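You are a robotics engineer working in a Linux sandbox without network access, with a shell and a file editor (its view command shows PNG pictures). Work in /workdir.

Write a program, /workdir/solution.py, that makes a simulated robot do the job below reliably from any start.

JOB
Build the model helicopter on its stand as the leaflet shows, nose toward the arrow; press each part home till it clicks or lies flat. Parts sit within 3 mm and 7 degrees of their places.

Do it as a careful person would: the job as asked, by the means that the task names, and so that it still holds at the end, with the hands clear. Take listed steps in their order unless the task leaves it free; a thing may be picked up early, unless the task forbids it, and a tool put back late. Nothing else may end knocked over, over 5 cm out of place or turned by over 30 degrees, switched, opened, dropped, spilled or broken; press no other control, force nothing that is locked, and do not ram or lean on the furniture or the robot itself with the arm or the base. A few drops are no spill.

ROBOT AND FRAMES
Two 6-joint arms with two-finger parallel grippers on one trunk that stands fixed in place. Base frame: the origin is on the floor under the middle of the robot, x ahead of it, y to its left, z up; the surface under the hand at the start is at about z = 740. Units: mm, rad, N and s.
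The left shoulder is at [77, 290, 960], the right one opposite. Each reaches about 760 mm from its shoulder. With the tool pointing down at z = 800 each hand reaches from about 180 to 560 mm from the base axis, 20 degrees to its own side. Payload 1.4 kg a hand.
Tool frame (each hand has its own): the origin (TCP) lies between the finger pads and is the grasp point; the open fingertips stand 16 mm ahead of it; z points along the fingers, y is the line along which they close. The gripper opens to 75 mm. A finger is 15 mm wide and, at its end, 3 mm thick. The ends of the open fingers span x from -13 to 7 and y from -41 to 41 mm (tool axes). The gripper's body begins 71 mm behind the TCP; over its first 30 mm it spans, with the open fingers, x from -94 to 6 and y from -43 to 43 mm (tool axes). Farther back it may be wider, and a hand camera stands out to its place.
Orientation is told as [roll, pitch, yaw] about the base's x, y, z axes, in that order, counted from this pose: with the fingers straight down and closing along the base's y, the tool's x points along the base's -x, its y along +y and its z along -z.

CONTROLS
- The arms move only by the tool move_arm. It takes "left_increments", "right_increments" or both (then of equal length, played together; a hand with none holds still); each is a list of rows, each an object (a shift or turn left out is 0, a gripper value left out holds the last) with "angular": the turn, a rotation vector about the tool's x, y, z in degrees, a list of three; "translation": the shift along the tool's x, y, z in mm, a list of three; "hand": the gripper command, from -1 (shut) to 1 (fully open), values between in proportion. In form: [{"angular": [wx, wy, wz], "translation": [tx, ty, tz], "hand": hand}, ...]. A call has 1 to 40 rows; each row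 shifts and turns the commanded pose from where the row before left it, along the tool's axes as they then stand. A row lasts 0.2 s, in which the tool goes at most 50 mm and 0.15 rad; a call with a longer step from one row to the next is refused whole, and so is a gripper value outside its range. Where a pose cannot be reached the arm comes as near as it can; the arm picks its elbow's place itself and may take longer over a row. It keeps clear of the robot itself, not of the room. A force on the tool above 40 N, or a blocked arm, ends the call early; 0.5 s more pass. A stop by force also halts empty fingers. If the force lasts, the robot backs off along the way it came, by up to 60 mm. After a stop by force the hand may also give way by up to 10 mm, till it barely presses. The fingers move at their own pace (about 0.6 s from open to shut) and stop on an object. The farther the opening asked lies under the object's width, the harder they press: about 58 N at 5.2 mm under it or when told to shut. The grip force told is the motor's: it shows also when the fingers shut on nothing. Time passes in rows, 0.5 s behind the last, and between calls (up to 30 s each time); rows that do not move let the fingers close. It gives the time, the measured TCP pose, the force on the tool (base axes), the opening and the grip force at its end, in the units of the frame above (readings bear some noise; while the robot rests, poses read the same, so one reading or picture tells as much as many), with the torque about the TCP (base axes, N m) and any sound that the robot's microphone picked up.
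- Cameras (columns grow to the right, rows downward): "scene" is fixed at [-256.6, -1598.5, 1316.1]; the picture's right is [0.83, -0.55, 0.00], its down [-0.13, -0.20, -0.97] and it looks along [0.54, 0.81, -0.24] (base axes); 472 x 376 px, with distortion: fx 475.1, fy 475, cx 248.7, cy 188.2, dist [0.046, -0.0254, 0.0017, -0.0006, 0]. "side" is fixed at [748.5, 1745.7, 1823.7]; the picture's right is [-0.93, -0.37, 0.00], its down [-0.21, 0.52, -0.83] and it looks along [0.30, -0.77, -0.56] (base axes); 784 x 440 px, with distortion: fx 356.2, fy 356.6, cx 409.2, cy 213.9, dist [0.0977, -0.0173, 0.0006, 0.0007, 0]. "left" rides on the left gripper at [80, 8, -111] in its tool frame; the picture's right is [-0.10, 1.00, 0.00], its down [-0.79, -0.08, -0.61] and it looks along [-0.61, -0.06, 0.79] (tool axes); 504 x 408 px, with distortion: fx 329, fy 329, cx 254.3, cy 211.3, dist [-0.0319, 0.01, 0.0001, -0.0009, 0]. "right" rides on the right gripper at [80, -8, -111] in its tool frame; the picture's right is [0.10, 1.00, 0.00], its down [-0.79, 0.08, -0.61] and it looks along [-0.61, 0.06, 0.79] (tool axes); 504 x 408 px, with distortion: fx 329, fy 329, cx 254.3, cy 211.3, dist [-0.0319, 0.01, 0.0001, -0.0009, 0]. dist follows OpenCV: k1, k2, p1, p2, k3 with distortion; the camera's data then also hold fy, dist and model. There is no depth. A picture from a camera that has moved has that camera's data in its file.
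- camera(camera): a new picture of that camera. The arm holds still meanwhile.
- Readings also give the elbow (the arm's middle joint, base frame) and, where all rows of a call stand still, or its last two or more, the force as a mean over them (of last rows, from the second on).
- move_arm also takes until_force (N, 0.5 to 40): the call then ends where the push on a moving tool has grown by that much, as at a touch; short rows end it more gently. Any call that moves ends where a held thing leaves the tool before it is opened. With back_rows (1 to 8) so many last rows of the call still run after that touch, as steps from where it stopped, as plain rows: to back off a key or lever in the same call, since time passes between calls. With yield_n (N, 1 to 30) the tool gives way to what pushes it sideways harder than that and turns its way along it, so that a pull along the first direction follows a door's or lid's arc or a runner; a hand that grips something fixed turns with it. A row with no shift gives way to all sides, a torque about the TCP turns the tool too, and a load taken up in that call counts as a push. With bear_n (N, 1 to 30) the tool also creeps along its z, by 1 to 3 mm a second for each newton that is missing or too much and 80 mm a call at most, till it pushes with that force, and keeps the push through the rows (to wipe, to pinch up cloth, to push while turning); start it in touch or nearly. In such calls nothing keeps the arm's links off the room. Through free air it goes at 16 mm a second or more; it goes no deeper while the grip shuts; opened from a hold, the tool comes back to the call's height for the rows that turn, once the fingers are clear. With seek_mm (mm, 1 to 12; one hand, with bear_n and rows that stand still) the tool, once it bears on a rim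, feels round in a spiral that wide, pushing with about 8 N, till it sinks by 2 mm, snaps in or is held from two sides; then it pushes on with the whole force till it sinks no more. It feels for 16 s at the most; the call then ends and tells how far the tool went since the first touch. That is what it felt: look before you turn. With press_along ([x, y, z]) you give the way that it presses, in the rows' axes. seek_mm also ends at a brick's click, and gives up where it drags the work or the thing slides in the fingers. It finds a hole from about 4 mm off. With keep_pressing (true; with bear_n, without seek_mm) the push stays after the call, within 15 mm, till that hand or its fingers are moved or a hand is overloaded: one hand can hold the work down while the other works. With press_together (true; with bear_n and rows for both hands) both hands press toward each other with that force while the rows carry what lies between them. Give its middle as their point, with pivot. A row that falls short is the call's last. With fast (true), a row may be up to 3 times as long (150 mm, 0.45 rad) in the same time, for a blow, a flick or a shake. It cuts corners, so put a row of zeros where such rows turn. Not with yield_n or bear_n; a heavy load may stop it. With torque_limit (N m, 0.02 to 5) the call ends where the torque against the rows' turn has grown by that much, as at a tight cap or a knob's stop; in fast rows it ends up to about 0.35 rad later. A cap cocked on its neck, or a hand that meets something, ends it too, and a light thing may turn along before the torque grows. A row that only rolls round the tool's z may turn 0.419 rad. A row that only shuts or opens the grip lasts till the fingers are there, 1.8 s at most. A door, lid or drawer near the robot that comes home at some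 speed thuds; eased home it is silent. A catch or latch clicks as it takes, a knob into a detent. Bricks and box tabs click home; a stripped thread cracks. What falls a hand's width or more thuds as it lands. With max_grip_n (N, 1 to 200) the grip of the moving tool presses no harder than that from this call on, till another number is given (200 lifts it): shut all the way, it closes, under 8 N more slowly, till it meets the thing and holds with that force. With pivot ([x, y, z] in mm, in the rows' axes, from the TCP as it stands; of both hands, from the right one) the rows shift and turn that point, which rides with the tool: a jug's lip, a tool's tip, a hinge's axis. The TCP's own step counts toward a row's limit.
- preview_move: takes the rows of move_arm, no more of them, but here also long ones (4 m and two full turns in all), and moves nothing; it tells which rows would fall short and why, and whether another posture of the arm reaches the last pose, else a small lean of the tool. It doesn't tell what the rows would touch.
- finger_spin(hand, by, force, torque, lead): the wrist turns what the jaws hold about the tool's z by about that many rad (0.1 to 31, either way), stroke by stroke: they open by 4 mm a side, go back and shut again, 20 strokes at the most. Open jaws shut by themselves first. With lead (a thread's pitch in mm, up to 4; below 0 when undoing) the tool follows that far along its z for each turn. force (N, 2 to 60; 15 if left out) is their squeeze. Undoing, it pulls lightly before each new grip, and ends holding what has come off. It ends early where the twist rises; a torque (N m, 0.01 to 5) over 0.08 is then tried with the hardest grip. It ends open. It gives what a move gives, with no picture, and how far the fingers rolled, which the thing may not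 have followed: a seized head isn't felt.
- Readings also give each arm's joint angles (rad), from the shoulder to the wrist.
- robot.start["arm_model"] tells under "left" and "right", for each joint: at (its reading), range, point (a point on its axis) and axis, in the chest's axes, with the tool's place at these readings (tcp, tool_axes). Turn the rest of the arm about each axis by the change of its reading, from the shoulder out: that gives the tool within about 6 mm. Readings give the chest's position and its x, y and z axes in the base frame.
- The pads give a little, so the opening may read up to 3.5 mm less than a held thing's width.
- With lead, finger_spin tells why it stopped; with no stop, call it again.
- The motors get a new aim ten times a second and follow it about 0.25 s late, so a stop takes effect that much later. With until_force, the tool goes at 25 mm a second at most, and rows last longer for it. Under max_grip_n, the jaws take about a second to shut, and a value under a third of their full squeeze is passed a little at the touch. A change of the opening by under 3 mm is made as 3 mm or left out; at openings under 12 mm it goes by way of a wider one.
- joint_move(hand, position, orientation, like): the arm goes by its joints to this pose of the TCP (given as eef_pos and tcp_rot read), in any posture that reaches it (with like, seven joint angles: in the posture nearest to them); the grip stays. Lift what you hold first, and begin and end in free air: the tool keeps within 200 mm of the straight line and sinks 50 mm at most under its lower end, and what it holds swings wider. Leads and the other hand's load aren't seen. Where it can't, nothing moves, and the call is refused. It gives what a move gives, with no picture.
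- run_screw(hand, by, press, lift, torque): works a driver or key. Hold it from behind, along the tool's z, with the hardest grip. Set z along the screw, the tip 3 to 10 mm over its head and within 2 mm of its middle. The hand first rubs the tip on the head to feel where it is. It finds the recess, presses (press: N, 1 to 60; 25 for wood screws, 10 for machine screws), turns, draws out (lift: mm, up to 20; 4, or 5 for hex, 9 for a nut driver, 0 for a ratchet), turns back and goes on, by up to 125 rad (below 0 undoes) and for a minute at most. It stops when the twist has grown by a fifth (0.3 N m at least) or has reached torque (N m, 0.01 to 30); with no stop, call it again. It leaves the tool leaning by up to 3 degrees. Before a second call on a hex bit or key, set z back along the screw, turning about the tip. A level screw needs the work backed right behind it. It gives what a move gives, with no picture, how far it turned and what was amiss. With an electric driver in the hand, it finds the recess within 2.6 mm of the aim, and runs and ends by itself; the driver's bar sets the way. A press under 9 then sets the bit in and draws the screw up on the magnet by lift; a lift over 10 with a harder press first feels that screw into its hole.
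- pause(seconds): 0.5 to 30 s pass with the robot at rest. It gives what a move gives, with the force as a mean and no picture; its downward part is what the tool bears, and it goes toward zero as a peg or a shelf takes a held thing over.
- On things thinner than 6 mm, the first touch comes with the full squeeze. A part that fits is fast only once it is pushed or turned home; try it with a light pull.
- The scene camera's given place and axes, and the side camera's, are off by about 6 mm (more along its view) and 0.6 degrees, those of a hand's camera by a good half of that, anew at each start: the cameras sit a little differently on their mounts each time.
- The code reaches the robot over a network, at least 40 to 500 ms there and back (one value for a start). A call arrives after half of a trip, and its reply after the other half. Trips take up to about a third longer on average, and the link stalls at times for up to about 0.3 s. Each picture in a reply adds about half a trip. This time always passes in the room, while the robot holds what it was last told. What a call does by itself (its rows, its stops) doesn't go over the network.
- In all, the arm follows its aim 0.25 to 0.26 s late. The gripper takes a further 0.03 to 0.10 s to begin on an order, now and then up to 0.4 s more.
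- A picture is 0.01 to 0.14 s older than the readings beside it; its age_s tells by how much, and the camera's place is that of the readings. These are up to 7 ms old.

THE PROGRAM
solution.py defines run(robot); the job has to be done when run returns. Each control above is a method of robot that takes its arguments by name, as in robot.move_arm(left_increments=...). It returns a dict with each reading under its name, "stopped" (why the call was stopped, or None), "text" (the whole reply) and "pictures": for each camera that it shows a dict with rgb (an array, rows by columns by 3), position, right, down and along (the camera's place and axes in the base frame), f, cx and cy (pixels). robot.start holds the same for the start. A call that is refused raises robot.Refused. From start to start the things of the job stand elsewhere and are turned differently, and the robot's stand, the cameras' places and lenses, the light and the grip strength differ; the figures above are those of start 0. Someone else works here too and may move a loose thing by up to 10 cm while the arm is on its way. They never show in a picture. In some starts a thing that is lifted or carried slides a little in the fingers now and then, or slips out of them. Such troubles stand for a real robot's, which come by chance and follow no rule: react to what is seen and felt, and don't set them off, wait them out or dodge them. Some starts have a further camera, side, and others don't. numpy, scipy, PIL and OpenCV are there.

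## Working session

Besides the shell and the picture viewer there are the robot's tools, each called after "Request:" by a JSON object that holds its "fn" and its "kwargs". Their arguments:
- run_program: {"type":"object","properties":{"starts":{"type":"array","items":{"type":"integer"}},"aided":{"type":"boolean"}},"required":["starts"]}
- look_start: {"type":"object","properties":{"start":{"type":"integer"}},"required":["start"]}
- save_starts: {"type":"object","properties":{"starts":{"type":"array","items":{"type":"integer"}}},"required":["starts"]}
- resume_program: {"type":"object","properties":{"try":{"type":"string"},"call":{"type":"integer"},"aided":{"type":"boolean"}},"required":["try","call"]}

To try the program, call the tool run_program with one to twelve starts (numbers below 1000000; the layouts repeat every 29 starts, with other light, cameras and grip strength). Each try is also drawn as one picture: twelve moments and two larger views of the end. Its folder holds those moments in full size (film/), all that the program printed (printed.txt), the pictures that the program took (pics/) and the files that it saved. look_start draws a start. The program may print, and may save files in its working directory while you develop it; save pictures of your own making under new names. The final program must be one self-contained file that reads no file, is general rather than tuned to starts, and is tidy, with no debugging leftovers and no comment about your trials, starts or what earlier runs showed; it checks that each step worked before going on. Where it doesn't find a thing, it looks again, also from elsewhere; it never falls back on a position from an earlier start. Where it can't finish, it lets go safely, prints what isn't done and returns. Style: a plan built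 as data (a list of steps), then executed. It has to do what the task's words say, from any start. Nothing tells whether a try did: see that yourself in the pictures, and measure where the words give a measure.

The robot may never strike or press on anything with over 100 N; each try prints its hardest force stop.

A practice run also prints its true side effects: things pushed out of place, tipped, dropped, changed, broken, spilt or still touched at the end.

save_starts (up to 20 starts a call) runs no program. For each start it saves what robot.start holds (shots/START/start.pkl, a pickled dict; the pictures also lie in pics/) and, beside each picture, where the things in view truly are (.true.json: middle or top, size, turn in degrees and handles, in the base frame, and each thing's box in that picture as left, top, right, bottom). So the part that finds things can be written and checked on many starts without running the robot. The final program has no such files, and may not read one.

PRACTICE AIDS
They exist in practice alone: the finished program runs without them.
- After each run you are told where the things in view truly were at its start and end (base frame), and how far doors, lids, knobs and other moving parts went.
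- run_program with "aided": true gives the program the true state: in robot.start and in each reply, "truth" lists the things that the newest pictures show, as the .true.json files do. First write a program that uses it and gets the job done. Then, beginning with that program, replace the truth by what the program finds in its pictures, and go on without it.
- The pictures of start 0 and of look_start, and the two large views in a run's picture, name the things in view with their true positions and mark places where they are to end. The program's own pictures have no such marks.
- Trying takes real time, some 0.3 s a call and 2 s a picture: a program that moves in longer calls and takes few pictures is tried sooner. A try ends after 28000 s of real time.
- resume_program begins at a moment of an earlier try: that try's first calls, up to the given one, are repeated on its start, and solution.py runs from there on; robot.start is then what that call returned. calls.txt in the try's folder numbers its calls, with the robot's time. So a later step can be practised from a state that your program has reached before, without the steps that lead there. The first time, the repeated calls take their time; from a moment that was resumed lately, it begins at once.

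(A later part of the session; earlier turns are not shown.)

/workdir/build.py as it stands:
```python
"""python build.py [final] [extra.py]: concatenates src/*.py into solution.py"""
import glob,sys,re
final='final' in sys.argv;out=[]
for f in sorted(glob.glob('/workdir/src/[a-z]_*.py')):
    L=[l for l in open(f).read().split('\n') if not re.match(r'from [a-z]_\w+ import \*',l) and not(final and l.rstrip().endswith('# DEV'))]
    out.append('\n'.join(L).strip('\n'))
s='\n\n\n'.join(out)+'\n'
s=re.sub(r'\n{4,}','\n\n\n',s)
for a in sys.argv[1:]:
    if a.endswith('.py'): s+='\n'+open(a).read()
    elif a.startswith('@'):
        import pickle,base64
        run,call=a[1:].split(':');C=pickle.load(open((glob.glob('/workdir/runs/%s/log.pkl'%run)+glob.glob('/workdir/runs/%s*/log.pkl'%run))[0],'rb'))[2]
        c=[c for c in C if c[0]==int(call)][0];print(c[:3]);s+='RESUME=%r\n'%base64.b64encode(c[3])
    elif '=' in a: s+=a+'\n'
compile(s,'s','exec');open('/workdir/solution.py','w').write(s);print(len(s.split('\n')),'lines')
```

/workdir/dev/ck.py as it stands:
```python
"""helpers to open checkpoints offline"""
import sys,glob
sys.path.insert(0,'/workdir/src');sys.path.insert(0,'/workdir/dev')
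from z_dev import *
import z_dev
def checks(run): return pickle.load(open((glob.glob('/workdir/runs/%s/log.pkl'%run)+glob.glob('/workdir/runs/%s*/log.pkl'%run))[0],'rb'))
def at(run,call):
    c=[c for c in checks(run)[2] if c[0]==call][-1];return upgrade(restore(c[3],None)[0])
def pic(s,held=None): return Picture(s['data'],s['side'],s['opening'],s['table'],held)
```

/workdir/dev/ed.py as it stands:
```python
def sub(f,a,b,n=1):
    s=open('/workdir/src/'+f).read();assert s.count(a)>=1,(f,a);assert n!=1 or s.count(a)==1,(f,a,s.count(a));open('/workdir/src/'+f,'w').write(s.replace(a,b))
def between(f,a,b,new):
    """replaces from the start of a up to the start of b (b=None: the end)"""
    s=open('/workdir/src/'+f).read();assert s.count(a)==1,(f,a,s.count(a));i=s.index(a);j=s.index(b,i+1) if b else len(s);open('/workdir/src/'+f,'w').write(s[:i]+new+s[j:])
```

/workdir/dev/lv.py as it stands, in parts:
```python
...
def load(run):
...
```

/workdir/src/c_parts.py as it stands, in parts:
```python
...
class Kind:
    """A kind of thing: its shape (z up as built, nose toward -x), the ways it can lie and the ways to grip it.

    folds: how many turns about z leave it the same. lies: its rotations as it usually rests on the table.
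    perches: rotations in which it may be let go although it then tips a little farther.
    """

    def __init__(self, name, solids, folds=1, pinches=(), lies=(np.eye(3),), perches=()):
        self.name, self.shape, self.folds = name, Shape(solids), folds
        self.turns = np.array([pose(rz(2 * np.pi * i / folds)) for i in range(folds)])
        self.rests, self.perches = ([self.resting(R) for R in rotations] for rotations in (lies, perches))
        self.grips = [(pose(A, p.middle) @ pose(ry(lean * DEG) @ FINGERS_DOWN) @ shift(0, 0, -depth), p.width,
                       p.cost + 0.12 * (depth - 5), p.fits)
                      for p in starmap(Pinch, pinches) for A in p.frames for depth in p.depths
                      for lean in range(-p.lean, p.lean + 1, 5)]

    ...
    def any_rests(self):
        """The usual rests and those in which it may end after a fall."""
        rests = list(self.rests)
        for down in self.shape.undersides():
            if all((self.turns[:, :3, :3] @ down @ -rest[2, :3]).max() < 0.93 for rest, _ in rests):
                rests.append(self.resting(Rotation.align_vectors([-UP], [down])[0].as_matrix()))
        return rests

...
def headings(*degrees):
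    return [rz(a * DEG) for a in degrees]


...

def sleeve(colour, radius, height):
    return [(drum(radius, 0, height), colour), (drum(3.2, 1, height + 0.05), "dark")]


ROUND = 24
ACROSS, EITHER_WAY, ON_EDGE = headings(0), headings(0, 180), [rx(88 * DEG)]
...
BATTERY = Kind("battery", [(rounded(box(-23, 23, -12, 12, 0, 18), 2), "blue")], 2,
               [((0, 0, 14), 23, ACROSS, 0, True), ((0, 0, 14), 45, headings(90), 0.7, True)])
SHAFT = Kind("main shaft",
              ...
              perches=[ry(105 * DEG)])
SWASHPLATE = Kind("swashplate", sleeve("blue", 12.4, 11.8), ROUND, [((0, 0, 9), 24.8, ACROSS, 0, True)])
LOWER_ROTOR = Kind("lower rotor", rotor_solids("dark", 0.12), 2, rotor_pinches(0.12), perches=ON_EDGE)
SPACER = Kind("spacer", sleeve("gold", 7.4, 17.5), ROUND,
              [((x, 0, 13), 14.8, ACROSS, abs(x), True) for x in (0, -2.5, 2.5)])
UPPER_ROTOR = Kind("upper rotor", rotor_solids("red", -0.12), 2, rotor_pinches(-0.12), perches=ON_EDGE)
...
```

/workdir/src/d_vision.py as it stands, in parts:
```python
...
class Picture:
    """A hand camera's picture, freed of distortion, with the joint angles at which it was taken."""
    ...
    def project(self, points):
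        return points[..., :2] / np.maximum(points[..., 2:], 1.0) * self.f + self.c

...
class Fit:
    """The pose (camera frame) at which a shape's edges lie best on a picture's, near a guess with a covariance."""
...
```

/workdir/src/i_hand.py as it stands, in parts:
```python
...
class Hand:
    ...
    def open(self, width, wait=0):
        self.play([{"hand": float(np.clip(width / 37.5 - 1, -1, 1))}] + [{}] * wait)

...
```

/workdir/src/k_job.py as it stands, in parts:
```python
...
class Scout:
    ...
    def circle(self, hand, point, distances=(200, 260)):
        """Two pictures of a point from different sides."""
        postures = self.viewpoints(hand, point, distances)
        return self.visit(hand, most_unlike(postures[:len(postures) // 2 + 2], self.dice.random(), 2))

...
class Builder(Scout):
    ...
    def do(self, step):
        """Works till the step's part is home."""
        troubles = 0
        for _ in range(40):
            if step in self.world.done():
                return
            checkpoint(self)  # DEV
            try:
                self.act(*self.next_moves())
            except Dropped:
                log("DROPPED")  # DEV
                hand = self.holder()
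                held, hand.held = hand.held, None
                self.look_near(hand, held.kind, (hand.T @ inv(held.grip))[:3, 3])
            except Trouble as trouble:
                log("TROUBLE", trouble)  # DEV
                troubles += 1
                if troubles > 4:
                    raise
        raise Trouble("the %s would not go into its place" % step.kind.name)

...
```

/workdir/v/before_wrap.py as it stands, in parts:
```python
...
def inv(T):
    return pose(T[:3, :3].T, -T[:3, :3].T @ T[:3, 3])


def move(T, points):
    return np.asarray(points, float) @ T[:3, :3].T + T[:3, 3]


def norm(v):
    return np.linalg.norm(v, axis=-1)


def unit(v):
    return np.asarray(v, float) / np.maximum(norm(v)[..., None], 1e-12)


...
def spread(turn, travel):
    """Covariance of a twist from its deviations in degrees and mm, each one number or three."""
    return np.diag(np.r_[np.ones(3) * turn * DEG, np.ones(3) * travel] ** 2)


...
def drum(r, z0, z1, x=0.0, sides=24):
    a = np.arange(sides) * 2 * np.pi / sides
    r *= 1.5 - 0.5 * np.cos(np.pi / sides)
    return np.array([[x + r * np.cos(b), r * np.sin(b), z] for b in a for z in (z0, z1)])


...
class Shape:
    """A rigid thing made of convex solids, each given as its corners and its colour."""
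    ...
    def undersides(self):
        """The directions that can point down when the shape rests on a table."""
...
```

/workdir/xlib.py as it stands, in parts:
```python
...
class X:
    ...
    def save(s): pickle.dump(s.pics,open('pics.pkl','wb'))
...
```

```bash
cd /workdir && python dev/lv.py 047_start121 list | awk '$2>=2085 && $2<=2460' | grep -i spacer | cut -c1-100 | head -24; sed -n '/def measure(/,/def locate/p' src/h_sight.py | grep -v "# DEV"; sed -n '/def judge/,/def find(/p' src/h_sight.py | grep -v "# DEV"
```

```text
141 2098 r measure:spacer:0.53
142 2101 r measure:spacer:0.34 measure:spacer:0.29
143 2118 r measure:spacer:0.79
144 2123 r measure:spacer:0.84
149 2161 r measure:spacer:0.82
150 2166 r measure:spacer:0.83
155 2197 r measure:spacer:0.41
156 2200 r measure:spacer:0.36
160 2227 r measure:spacer:0.64
161 2232 r measure:spacer:0.37
166 2261 r measure:spacer:0.32 measure:spacer:0.74
167 2277 r measure:spacer:0.38
168 2282 r measure:spacer:0.47
173 2313 r measure:spacer:0.39 measure:spacer:0.40
174 2316 r measure:spacer:0.51
175 2331 r grip:spacer:0.28
177 2348 r held:spacer:0.58
178 2368 r measure:spacer:0.49
179 2386 r measure:spacer:0.33 measure:spacer:0.80
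181 2410 r measure:spacer:0.75
184 2424 r measure:spacer:0.82
186 2440 r measure:spacer:0.60
187 2443 r measure:spacer:0.52
188 2457 r grip:spacer:0.49
    def measure(self, picture, thing):
        """Refines a resting thing's place and the calibration; gives the fit if the thing is where it was thought."""
        fit = self.fit(picture, thing, 0 if thing.column else on_table(thing, 3, 2))
        if fit.quality > GOOD_FIT and fit.seen > 12:
            self.cal.add(picture, thing, fit)
            self.cal.solve()
            return fit

    def locate(self, picture, thing):
    def judge(self, kind, T, finders):
        """A guess refined in the pictures that show it best, and how well all pictures bear it out.

        A guess that overlaps a known thing cannot lie flat on the table; it may be propped up on that thing.
        """
        thing, shape, qualities = Thing(kind, T), kind.shape, []
        views = sorted(((finder.shown(shape, T) / norm(finder.camera[:3, 3] - T[:3, 3]), i)
                        for i, finder in enumerate(finders)), reverse=True)
        finders = [finders[i] for share, i in views if share > 0.55 * views[0][0]]
        if not finders:
            return 0.0, thing, []
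        propped = self.world.gap(shape, T, 1) < -1.5
        doubt = on_table(thing, 400 / shape.radius, 3) + propped * carry(shift(*shape.middle), spread(5, 5))
        for finder in finders[:2 + propped]:
            fit = self.fit(finder.picture, thing, doubt)
            seen = untwist(inv(thing.T) @ finder.camera @ fit.T)
            thing.T = thing.T @ twist(seen if propped else thing.freedom() @ thing.freedom().T @ seen)
            qualities.append(fit.quality)
            doubt = on_table(thing, 2, 1) + propped * fit.cov
        colour = np.mean([finder.agreement(shape, thing.T) for finder in finders])
        odds = 0.7 ** sum(other.kind is kind and kind.alike(other.T, thing.T) for other in self.world.illusions)
        odds *= ramp(move(thing.T, shape.vertices)[:, 2].min(), TABLE - 6, TABLE - 2) * (1 - 0.1 / len(finders))
        return odds * colour * np.mean(qualities), thing, [finder.picture for finder in finders]

    def find(self, kinds, pictures, near=None, within=np.inf, tumbled=False, least=0.25):
```

```bash
cd /workdir && OMP_NUM_THREADS=1 python - <<'E'
import sys; sys.path.insert(0,'dev')
from ck import *
from PIL import Image
S,E,C=checks('047_start121')
def rgb(n):
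    f=open('runs/047_start121/rgb%03d.pkl'%(n//50*50),'rb')
    for i in range(n%50+1): a=pickle.load(f)[0]
    return a
tiles=[]
for n in (141,142,155,156,179,187):
    s=S[n];d=dict(s['data']);d['rgb']=rgb(n);p=Picture(d,s['side'],s['opening'],s['table'],None)
    ev=[e for e in E if e[1]==n and e[0]=='measure'][0];T,q,seen,guess=ev[3][0]
    uv=p.project(move(T,[[0,0,9]]))[0];x,y=int(uv[0]),int(uv[1]);h=36
    im=np.pad(d['rgb'],((h,h),(h,h),(0,0)))[y:y+2*h,x:x+2*h];im=cv2.resize(im,None,fx=4,fy=4,interpolation=cv2.INTER_CUBIC)
    im2=im.copy()
    for TT,c in ((T,(0,255,0)),(guess,(0,0,255))):
        for u in p.project(move(TT,SPACER.shape.vertices)): cv2.circle(im2,(int((u[0]-x+h+.5)*4),int((u[1]-y+h+.5)*4)),1,c,-1)
    tiles.append(np.vstack([im,im2]));print(n,q,seen)
im=np.hstack(tiles);Image.fromarray(im).resize((1296,432)).save('v/a.png')
E
grep -n "GOOD_FIT =" src/*.py; sed -n '/^def edge_profiles/,/^class Finder/p' src/d_vision.py | grep -v "# DEV" | head -75
```

```text
141 0.5323709628206322 48.92339509172334
142 0.3401748533507217 50.51659715351348
155 0.40580934922293765 49.192418157892355
156 0.3591223116830788 50.52898344701844
179 0.33255893247287904 63.339214614955765
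187 0.5245793140645277 50.57516392871807
src/h_sight.py:4:GOOD_FIT = 0.4
def edge_profiles(picture, shape, T, k, reach):
    """Contrast across each edge sample, how a twist of the shape moves the sample, and its weight."""
    X = move(T, shape.point[k])
    uv = picture.project(X)
    along = picture.project(X + shape.tangent[k] @ T[:3, :3].T) - uv
    t = unit(along)
    n = t[:, ::-1] * [1, -1]
    steps = np.arange(-reach - 1, reach + 1.01, 0.5)
    places = uv[:, None] + steps[:, None] * n[:, None]
    shades = np.array([sum(sample(rgb, places + a * t[:, None]) for a in (-1, 0, 1)) / 3 for rgb in picture.layers])
    slopes = norm(shades[:, :, 2:] - shades[:, :, :-2])
    slope, contrast = slopes.min(0), (slopes / ((shades[:, :, 2:] + shades[:, :, :-2]).mean(3) / 2 + 25)).min(0)
    a = n * picture.f / X[:, 2:]
    g = np.c_[a, -(a * X[:, :2]).sum(1) / X[:, 2]] @ T[:3, :3]
    weight = np.minimum(norm(along) * shape.length[k] / 3, 1)
    return steps[1:-1], slope, contrast, np.c_[np.cross(shape.point[k], g), g], weight


def nearest_edges(steps, slope, contrast, reach):
    """Offset and strength of the likeliest edge in each profile."""
    peak = (slope[:, 1:-1] >= slope[:, 2:]) & (slope[:, 1:-1] > slope[:, :-2])
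    strength = peak * contrast[:, 1:-1]
    j = (strength / (strength + 0.15) * np.exp(-(steps[1:-1] / reach) ** 2)).argmax(1)
    i = np.arange(len(j))
    a, b, c = slope[i, j], slope[i, j + 1], slope[i, j + 2]
    offset = steps[j + 1] + np.clip(0.25 * (a - c) / np.minimum(a - 2 * b + c, -1e-6), -0.5, 0.5)
    return offset, strength[i, j] ** 2 / (strength[i, j] ** 2 + 0.08 ** 2)


def fuse(A, cov_a, B, cov_b):
    """The pose and covariance from two independent estimates."""
    gain = cov_a @ np.linalg.inv(cov_a + cov_b)
    return A @ twist(gain @ untwist(inv(A) @ B)), cov_a - gain @ cov_a


class Fit:
    """The pose (camera frame) at which a shape's edges lie best on a picture's, near a guess with a covariance."""

    def __init__(self, picture, shape, guess, cov, others=(), outline_only=False):
        self.T, self.cov, self.quality, self.seen = guess, cov, 0.0, 0.0
        prior = np.linalg.inv(cov)
        for reach in (None, 3.0, 2.0, 1.5, 1.5):
            if reach != 1.5:
                k = visible_edges(picture, shape, self.T, others, outline_only)
            if len(k) < 8:
                return
            if reach is None:
                self.T = guess @ twist(self.search(picture, shape, k[::1 + len(k) // 500], cov))
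                continue
            steps, slope, contrast, J, weight = edge_profiles(picture, shape, self.T, k, reach)
            offset, strength = nearest_edges(steps, slope, contrast, reach)
            away, step = untwist(inv(guess) @ self.T), np.zeros(6)
            for _ in range(3):
                w = weight * strength / (1 + ((offset - J @ step) / (0.35 * reach)) ** 2)
                info, pull = J.T @ (J * w[:, None]), J.T @ (w * offset)
                step = np.linalg.solve(info + prior, pull - prior @ away)
            self.T = self.T @ twist(step)
        self.seen = weight.sum()
        self.quality = (weight * strength * (np.abs(offset - J @ step) < 1)).sum() / self.seen
        self.settle(shape.point[k], info, pull - info @ step, guess)

    def settle(self, points, info, pull, guess):
        """Weighs the fit against the guess; an outline that is slightly too wide makes a thing seem nearer."""
        X, eye = move(self.T, points), inv(self.T)[:3, 3] - points.mean(0)
        size = norm(unit(X) - unit(X.mean(0))).mean() * norm(eye)
        depth = np.r_[0, 0, 0, eye] * (0.003 + 0.0005 * norm(eye) / size)
        self.own_cov = np.linalg.inv(info + np.linalg.inv(spread(20, 50)))
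        self.own = self.T @ twist(self.own_cov @ pull)
        self.own_cov = self.own_cov + np.outer(depth, depth) + spread(6 / size, 0.08)
        self.T, self.cov = fuse(guess, self.cov, self.own, self.own_cov)

    def search(self, picture, shape, k, cov):
        """Tries twists drawn from the covariance, ever closer round the best of them."""
        J = edge_profiles(picture, shape, self.T, k, 0)[3]
        reach = np.clip(np.ceil(3 * np.percentile(np.sqrt(((J @ cov) * J).sum(1)), 90)), 2, 40)
```

View /workdir/v/a.png

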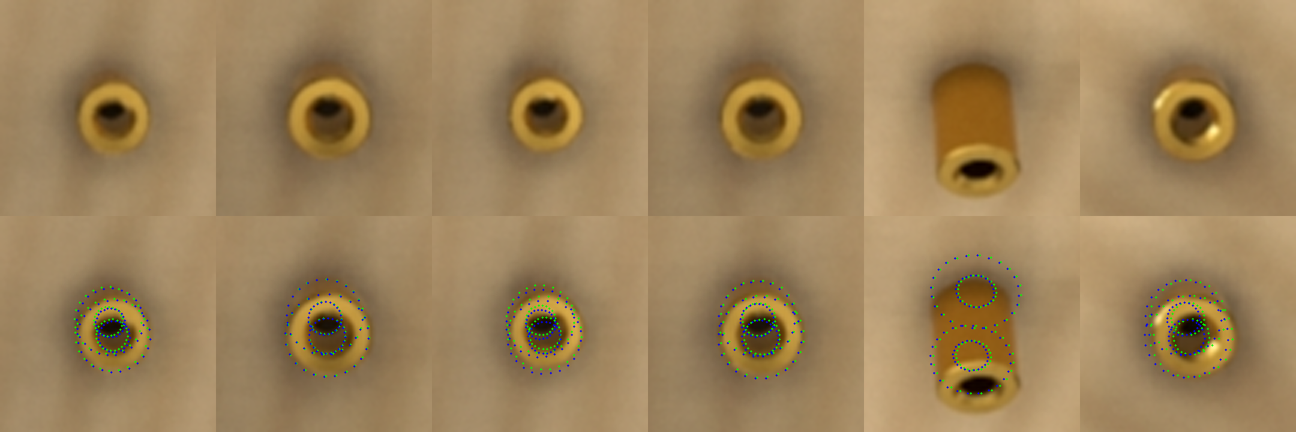

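```bash
cd /workdir && cat > dev/bore.py <<'E'
import sys; sys.path.insert(0,'dev')
from ck import *
np.set_printoptions(precision=2,suppress=True,linewidth=200)
name=sys.argv[1];colour,r,h={'spacer':('gold',7.4,17.5),'swashplate':('blue',12.4,11.8)}[name]
V={'none':Shape([(drum(r,0,h),colour)])}
for b in (3.2,3.7,4.1,4.5): V[b]=Shape([(drum(r,0,h),colour),(drum(b,1,h+.05),'dark')])
rows=[]
for d in sorted(glob.glob('runs/047_*')+glob.glob('runs/043_*')):
    S,E,C=checks(d[5:])
    want={e[1]:e for e in E if e[0]=='measure' and e[2]==name and e[3][0][1]>0.25}
    for f in sorted(glob.glob(d+'/rgb*.pkl')):
        n=int(f[-7:-4]);fh=open(f,'rb')
        while True:
            try: a=pickle.load(fh)[0]
            except EOFError: break
            if n in want:
                s=S[n];dd=dict(s['data']);dd['rgb']=a;p=Picture(dd,s['side'],s['opening'],s['table'],None)
                T=want[n][3][0][0];eye=unit(inv(T)[:3,3])
                if eye[2]>0.3:
                    F=[Fit(p,sh,T,spread(0.5,[1,1,.5])) for sh in V.values()]
                    rows.append([np.degrees(np.arccos(eye[2]))]+[x.quality for x in F]+[norm((x.T-F[0].T)[:3,3]) for x in F[1:]])
            n+=1
R=np.array(rows);print(list(V))
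for lo,hi in ((0,12),(12,22),(22,35),(35,90)):
    k=(R[:,0]>=lo)&(R[:,0]<hi)
    if k.any(): print(lo,hi,k.sum(),'mean',R[k,1:6].mean(0),'min',R[k,1:6].min(0),'shift',np.median(R[k,6:],0))
E
(OMP_NUM_THREADS=1 python dev/bore.py swashplate > v/r_a.txt 2>&1 &); OMP_NUM_THREADS=1 python dev/bore.py spacer; sleep 8; cat v/r_a.txt
```

```text
['none', 3.2, 3.7, 4.1, 4.5]
0 12 16 mean [0.63 0.55 0.59 0.66 0.74] min [0.44 0.36 0.4  0.57 0.64] shift [0.06 0.15 0.1  0.17]
12 22 16 mean [0.75 0.75 0.76 0.72 0.77] min [0.56 0.56 0.64 0.52 0.58] shift [0.04 0.06 0.04 0.07]
22 35 33 mean [0.81 0.78 0.81 0.82 0.82] min [0.6  0.61 0.47 0.5  0.56] shift [0.07 0.05 0.04 0.03]
35 90 26 mean [0.79 0.77 0.78 0.79 0.78] min [0.61 0.65 0.67 0.63 0.6 ] shift [0.07 0.03 0.03 0.03]
['none', 3.2, 3.7, 4.1, 4.5]
0 12 19 mean [0.79 0.82 0.73 0.63 0.61] min [0.61 0.71 0.59 0.51 0.5 ] shift [0.06 0.02 0.04 0.03]
12 22 4 mean [0.84 0.87 0.78 0.7  0.69] min [0.81 0.85 0.71 0.68 0.67] shift [0.02 0.01 0.02 0.01]
22 35 34 mean [0.89 0.91 0.86 0.75 0.73] min [0.82 0.86 0.73 0.67 0.66] shift [0.02 0.02 0.02 0.02]
35 90 27 mean [0.92 0.92 0.89 0.83 0.78] min [0.8  0.71 0.66 0.6  0.55] shift [0.02 0.02 0.02 0.03]
```

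```bash
cd /workdir && python - <<'E'
import sys; sys.path.insert(0,'dev')
from ed import *
f='c_parts.py'
sub(f,'''def sleeve(colour, radius, height):
    return [(drum(radius, 0, height), colour), (drum(3.2, 1,''','''def sleeve(colour, radius, height, bore):
    return [(drum(radius, 0, height), colour), (drum(bore, 1,''')
sub(f,'''SWASHPLATE = Kind("swashplate", sleeve("blue", 12.4, 11.8), ROUND, [((0, 0, 9), 24.8, ACROSS, 0, True)])''',
'''SWASHPLATE = Kind("swashplate", sleeve("blue", 12.4, 11.8, 3.2), ROUND,
                  [((0, 0, 9), 24.8, ACROSS, 0, True)], reversible=True)''')
sub(f,'''sleeve("gold", 7.4, 17.5), ROUND,
              [((x, 0, 13), 14.8, ACROSS, abs(x), True) for x in (0, -2.5, 2.5)])''','''sleeve("gold", 7.4, 17.5, 4.4), ROUND,
              [((x, 0, 13), 14.8, ACROSS, abs(x), True) for x in (0, -2.5, 2.5)], reversible=True)''')
sub(f,'''((0, 0, 14), 45, headings(90), 0.7, True)])''','''((0, 0, 14), 45, headings(90), 0.7, True)], reversible=True)''')
sub(f,'''    perches: rotations in which it may be let go although it then tips a little farther.
''','''    perches: rotations in which it may be let go although it then tips a little farther.
    reversible: whether it has the same shape upside down.
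''')
sub(f,'''lies=(np.eye(3),), perches=()):
        self.name, self.shape, self.folds = name, Shape(solids), folds
''','''lies=(np.eye(3),), perches=(), reversible=False):
        self.name, self.shape, self.folds, self.reversible = name, Shape(solids), folds, reversible
''')
sub(f,'''        for down in self.shape.undersides():
            if all(''','''        for down in self.shape.undersides():
            if self.reversible and down[2] > 0.9:
                continue
            if all(''')
sub('k_job.py','if troubles > 4:','if troubles > 6:')
E
cd src && python -c "
from k_job import *
for k in (SPACER,SWASHPLATE,BATTERY): print(k.name,[r[0][2,:3].round(1) for r in k.any_rests])"; cd ..; for r in runs/047_* runs/048*; do echo "$(basename $r): $(awk '/==/{k=$3} / leg /{n[k]++} /not there/{m[k]++} END{for(k in n) if(n[k]>8) printf "%s legs %d; ",k,n[k]; for(k in m) printf "%s nt %d; ",k,m[k]}' $r/log.txt)"; done
```

```text
spacer [array([0., 0., 1.]), array([ 0.4,  0.9, -0. ])]
swashplate [array([0., 0., 1.]), array([ 0.9, -0.4, -0. ])]
battery [array([0., 0., 1.]), array([0., 1., 0.]), array([1., 0., 0.])]
047_start121: tail legs 34; landing legs 12; spacer nt 5; upper nt 1; 
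047_start122: tail legs 20; main nt 1; 
047_start127: tail legs 13; tail nt 1; motor nt 1; 
047_start128: tail legs 11; lower nt 1; receiver nt 1; 
047_start133: frame nt 1; 
047_start135: tail legs 22; 
047_start138: 
047_start139: tail legs 18; motor nt 1; 
047_start140: 
047_start144: tail legs 20; 
048_start138: tail legs 68; tail nt 1; canopy nt 2; 
```

```bash
cd /workdir && head -30 dev/bias2.py | cut -c1-200; awk '$1>=1255 && $1<=1553' runs/048_start138/log.txt | grep -v "CHECK" | cut -c1-112 | awk '!/ leg / || ++n%4==0' | head -48
```

```text
"""where parts end up relative to the believed seat, in the stand's frame (x toward the tail), and legs needed"""
from ck import *
import re,collections
D=collections.defaultdict(list)
for f in sorted(sum((glob.glob('/workdir/runs/%s*/log.txt'%p) for p in sys.argv[1:]),[])):
    run=f.split('/')[-2]
    try: S,E,C=checks(run)
    except Exception: continue
    if len(C)<10: continue
    R=restore(C[len(C)//2][3],None)[0].world.stand.T[:3,:3]
    k=None;legs=collections.Counter()
    for l in open(f):
        if l[6:8]=='==':
            m=re.match(r'== ([a-z ]+?) ((?:[lr][+-]|PUSH)\S*)',l[6:]);k=m and m[1];mv=m and m[2];last=None
        if l[6:10]=='leg ': legs[k]+=1
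        m=re.match(r'(slide|relaxed) \[(.*?)\] \[(.*?)\] h (\S+)',l[6:])
        if m:
            o=np.array(m[3].split(),float)
            if m[1]=='slide': last=o
            elif float(m[4])<2.8: D[k].append((run,mv,R.T@o,None if last is None else R.T@last,legs.pop(k,0),R.T@np.array([x for x in S if x['time']<=float(l[:5])][-1]['data']['along'])))

for k,v in D.items():
    v=[x for x in v if norm(x[2][:2])<4.5]
    o=np.array([(x[2][:2]+(x[2][:2] if x[3] is None else x[3][:2]))/2 for x in v]);a=unit(np.array([x[5][:2] for x in v]));c=a[:,::-1]*(-1,1)
    A=np.vstack([np.c_[np.ones(len(v)),0*a[:,0],a[:,0],c[:,0]],np.c_[0*a[:,0],np.ones(len(v)),a[:,1],c[:,1]]]);y=np.r_[o[:,0],o[:,1]]
    p=np.linalg.lstsq(A,y,rcond=None)[0];r=y-A@p;se=np.sqrt(np.diag(np.linalg.inv(A.T@A)))*r.std()
    print('%-13s n%3d'%(k,len(v)),' '.join('%s %+.2f(%.2f)'%t for t in zip(('x','y','along','across'),p,se)),'res %.2f %.2f'%(r[:len(v)].std(),r[len(v):].std()),'raw %.2f %.2f'%tuple(np.sqrt((o**2).me
print(' '.join('%s:%s%d'%(x[1],x[2][:2],x[4]) for x in D['tail boom']))
 1255 == tail boom l+14w15
 1267    held q 0.29 0.48 124 [-2.1 -2.4 -5.  -2.3  0.3  5.5]
 1267 slid
 1267 == tail boom l+17w15
 1274    held q 0.47 0.46 126 [-0.6 -0.5 -0.3 -0.7 -0.1  0.6]
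 1274    model [ 0.  -0.  -1.2  0.4 -1.6  0. ] q 0.67 398
 1274    locate frame [ 0.3 -0.  -0.3  0.1  0.3  0. ] q 0.7 219
 1274 land [-1.  -0.7  1.4] [ 2.   3.2 24.1] h 24.89 F [ 1.7 -0.1  3.3]
 1282 leg [ 0.8 -0.1  0.1] [ 2.2  2.2 23.1] h 23.35 F [-4.4  2.3  0.9] [ 2.5 -0.1] drag 1.07 push 1.9
 1290 leg [ 0.3  0.3 -0.2] [-1.2 -2.  23.1] h 23.72 F [-1.9  2.6  2.4] [ 0.4 -2.5] drag 1.34 push 2.71
 1297 low [ 0.1 -0.6 -0.1] [-1.4 -0.7 21.8] h 22.63 F [-1.   0.6  3.1]
 1299 slide [ 0.2 -0.7 -0.2] [-1.8 -0.4 20.8] h 22.23 F [-2.2  1.   5.9]
 1304 leg [-0.1 -0.6 -0.4] [-0.3 -0.8 20.4] h 21.06 F [ 2.5 -0.4  2.7] [-2.5  0.4] drag 0.8 push 2.29
 1312 leg [ 0.2 -0.4 -0.3] [ 1.5  2.8 20.2] h 20.58 F [-0.7 -0.9  1.7] [-0.1  2.5] drag 1.4 push 2.46
 1322 leg [ 0.3 -0.2 -0.3] [ 2.3  2.1 20.5] h 21.22 F [ 0.6 -1.   2.7] [2.4 0.5] drag 1.39 push 1.65
 1332 leg [-0.   0.1 -0.7] [ 0.2 -1.5 20.4] h 20.64 F [-2.1  2.7  1.1] [ 0.9 -2.3] drag 1.49 push 1.85
 1334 == tail boom l+17w15
 1341    held q 0.41 0.47 125 [-0.2 -0.9 -0.6 -0.7  0.   0.6]
 1341    model [ 0.  -0.  -1.3  0.1 -1.4 -0. ] q 0.67 409
 1341    locate frame [ 0.2  0.  -0.2  0.   0.2 -0. ] q 0.72 218
 1343 land [ 0.4 -0.6  0.3] [ 0.2  3.8 23.3] h 24.25 F [-0.2  1.4  3.8]
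 1351 leg [ 0.3  0.1 -0.2] [ 2.3  1.8 21.2] h 21.46 F [-4.7  2.   0.9] [3.1 1.6] drag 1.43 push 0.98
 1353 low [-0.2 -0.1 -0.5] [ 0.8 -0.2 20.8] h 21.69 F [ 1.9 -0.7  3.4]
 1356 slide [ 0.1 -0.1 -0.8] [-0.1 -0.5 19.1] h 21.05 F [0.3 0.3 7.8]
 1364 leg [-0.3 -0.9 -0.9] [-0.9 -1.5 20.4] h 21.32 F [4.  0.1 3.5] [-3.4 -0.9] drag 1.13 push 1.5
 1374 leg [-0.  -0.7 -0.5] [ 0.4  2.8 20.4] h 21.11 F [ 2.6 -1.9  2.8] [-1.5  3.2] drag 1.9 push 1.37
 1386 leg [ 0.4 -0.2 -0.5] [ 2.6  2.7 20.7] h 21.26 F [-1.8 -0.7  2.1] [2.9 2. ] drag 2.21 push 0.73
 1395 == tail boom l+18w15
 1401    held q 0.41 0.47 124 [-0.2 -1.6 -0.7 -0.9  0.   0.7]
 1407    held q 0.47 0.5 131 [-0.3 -1.3 -0.4 -0.4  0.   0.1]
 1407    model [ 0.  -0.  -1.1  0.2 -1.2 -0.1] q 0.68 424
 1407    locate frame [ 0.2  0.  -0.3  0.1  0.4 -0. ] q 0.76 213
 1407 land [-0.4 -0.7  1.9] [ 1.7  4.1 23.7] h 24.31 F [0.5 0.8 2.5]
 1412 leg [ 0.7 -0.2 -0. ] [ 2.1  2.8 23.3] h 23.67 F [-4.3  1.   1.4] [3.  3.3] drag 1.13 push 1.99
 1422 leg [ 0.7  0.1 -0. ] [ 2.8 -0.  21.5] h 21.69 F [-4.   2.2  0.9] [ 3.8 -2.4] drag 1.74 push 1.96
 1424 low [ 0.2 -0.6 -0.2] [ 2.6 -0.2 21.3] h 21.86 F [ 1.2 -0.7  2.2]
 1426 slide [ 0.6 -0.6 -0.3] [ 1.7  0.2 19.9] h 21.33 F [-1.8  1.1  5.8]
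 1436 leg [ 0.5  0.5 -0.3] [-0.  -1.7 21. ] h 21.72 F [-0.3  1.1  2.7] [ 2.6 -3.7] drag 1.62 push 2.5
 1448 leg [-0.  -0.2 -1.1] [-2.4 -2.9 20.2] h 20.95 F [3.7 1.6 3.1] [-3.1 -3.2] drag 2.49 push 2.42
 1461 leg [-0.2 -0.3 -0.9] [-3.2  0.1 20.2] h 20.63 F [ 3.8 -1.2  1.8] [-3.7  2.5] drag 2.5 push 1.65
 1471 == tail boom l+18w15 l+14w15 l+14w15
 1483    held q 0.29 0.38 124 [  0.2 -11.6  -0.6   3.1   0.    0.6]
 1488    held q 0.3 0.47 124 [-0.1 -0.1 -0.9  1.   0.1  1. ]
 1488 slid
 1490 set down [ -2.2  -0.9 -14.9] None [-1.4 -0.   2.1]
 1494 == tail boom l+14w15 l+14w15
 1508 down [ 0.6  0.2 -0.9] None [-0.1 -0.2  0.5]
 1509 shut [1.  0.8 0.1] width 15.2 15.0 [ 0.4 -0.1  0.7]
```

```bash
cd /workdir/dev && OMP_NUM_THREADS=1 python bias2.py 047 043 2>&1 | cut -c1-420 | tail -14
```

```text
landing gear  n 19 x -0.02(0.18) y -0.06(0.18) along -0.42(0.18) across +0.22(0.18) res 0.93 0.62 raw 1.03 0.66
frame         n 19 x -0.16(0.13) y +0.09(0.13) along +0.08(0.13) across +0.08(0.13) res 0.64 0.50 raw 0.65 0.54
motor         n 38 x +0.04(0.11) y -0.03(0.11) along -0.30(0.11) across -0.03(0.11) res 0.59 0.70 raw 0.61 0.74
receiver      n 19 x +0.23(0.16) y -0.38(0.16) along +0.01(0.16) across -0.11(0.16) res 0.86 0.51 raw 0.89 0.65
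battery       n 19 x -0.16(0.18) y +0.15(0.18) along -0.49(0.18) across -0.05(0.18) res 0.91 0.62 raw 1.09 0.57
main shaft    n 19 x -0.36(0.20) y +0.01(0.20) along +0.32(0.20) across -0.01(0.20) res 1.05 0.65 raw 1.16 0.65
canopy        n 20 x +0.06(0.25) y +0.20(0.25) along -0.55(0.25) across +0.07(0.25) res 1.34 0.79 raw 1.44 0.83
tail boom     n 18 x +0.61(0.21) y +0.06(0.21) along -0.02(0.21) across -0.03(0.21) res 1.09 0.48 raw 1.25 0.48
swashplate    n 18 x +0.06(0.11) y -0.26(0.11) along +0.04(0.11) across -0.07(0.11) res 0.41 0.53 raw 0.41 0.59
lower rotor   n 18 x +0.23(0.18) y -0.07(0.18) along -0.32(0.18) across +0.18(0.18) res 0.60 0.90 raw 0.70 0.93
spacer        n 18 x -0.09(0.13) y +0.04(0.13) along +0.06(0.13) across -0.15(0.13) res 0.57 0.50 raw 0.62 0.48
upper rotor   n 20 x -0.13(0.22) y -0.09(0.22) along -1.02(0.22) across -0.31(0.22) res 0.89 0.93 raw 1.37 0.91
flybar        n 18 x -0.25(0.18) y -0.31(0.18) along +0.20(0.18) across +0.17(0.18) res 0.87 0.63 raw 0.93 0.71
r+9w15:[ 1. -0.]2 l+15w15:[0.7 0.2]2 r+10w15:[ 0.8 -0.1]0 l+15w15:[1.7 1.7]8 r-10w15:[1.8 0.6]4 r-5w15:[ 0.4 -0.2]1 r-5w15:[1.7 0.2]1 l+9w15:[0.3 0.1]6 r+14w15:[-0.5 -1.7]0 l+14w15:[-0.8  0.5]34 l+14w15:[-1.1  0.3]20 r+10w15:[ 0.1 -0.6]13 l+19w15:[0. 0.]11 r+9w15:[-0.1  0.1]5 r-4w15:[1.5 0.1]22 r+13w15:[3.6 0.9]18 r+0w15:[2.5 0.4]3 l+34w15:[ 0.7 -0.9]20
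```

```bash
cd /workdir && python build.py final && python dev/lint.py | grep -v "unused local"; cp solution.py old/final_049.py; cp -r src old/src_049; md5sum solution.py
```

```text
2454 lines
unused: ['run'] ['run'] []
longest 120 over 125: 0 over 130: 0
[]
a89e81c436105c09f297ef546b7f71c3  solution.py
```

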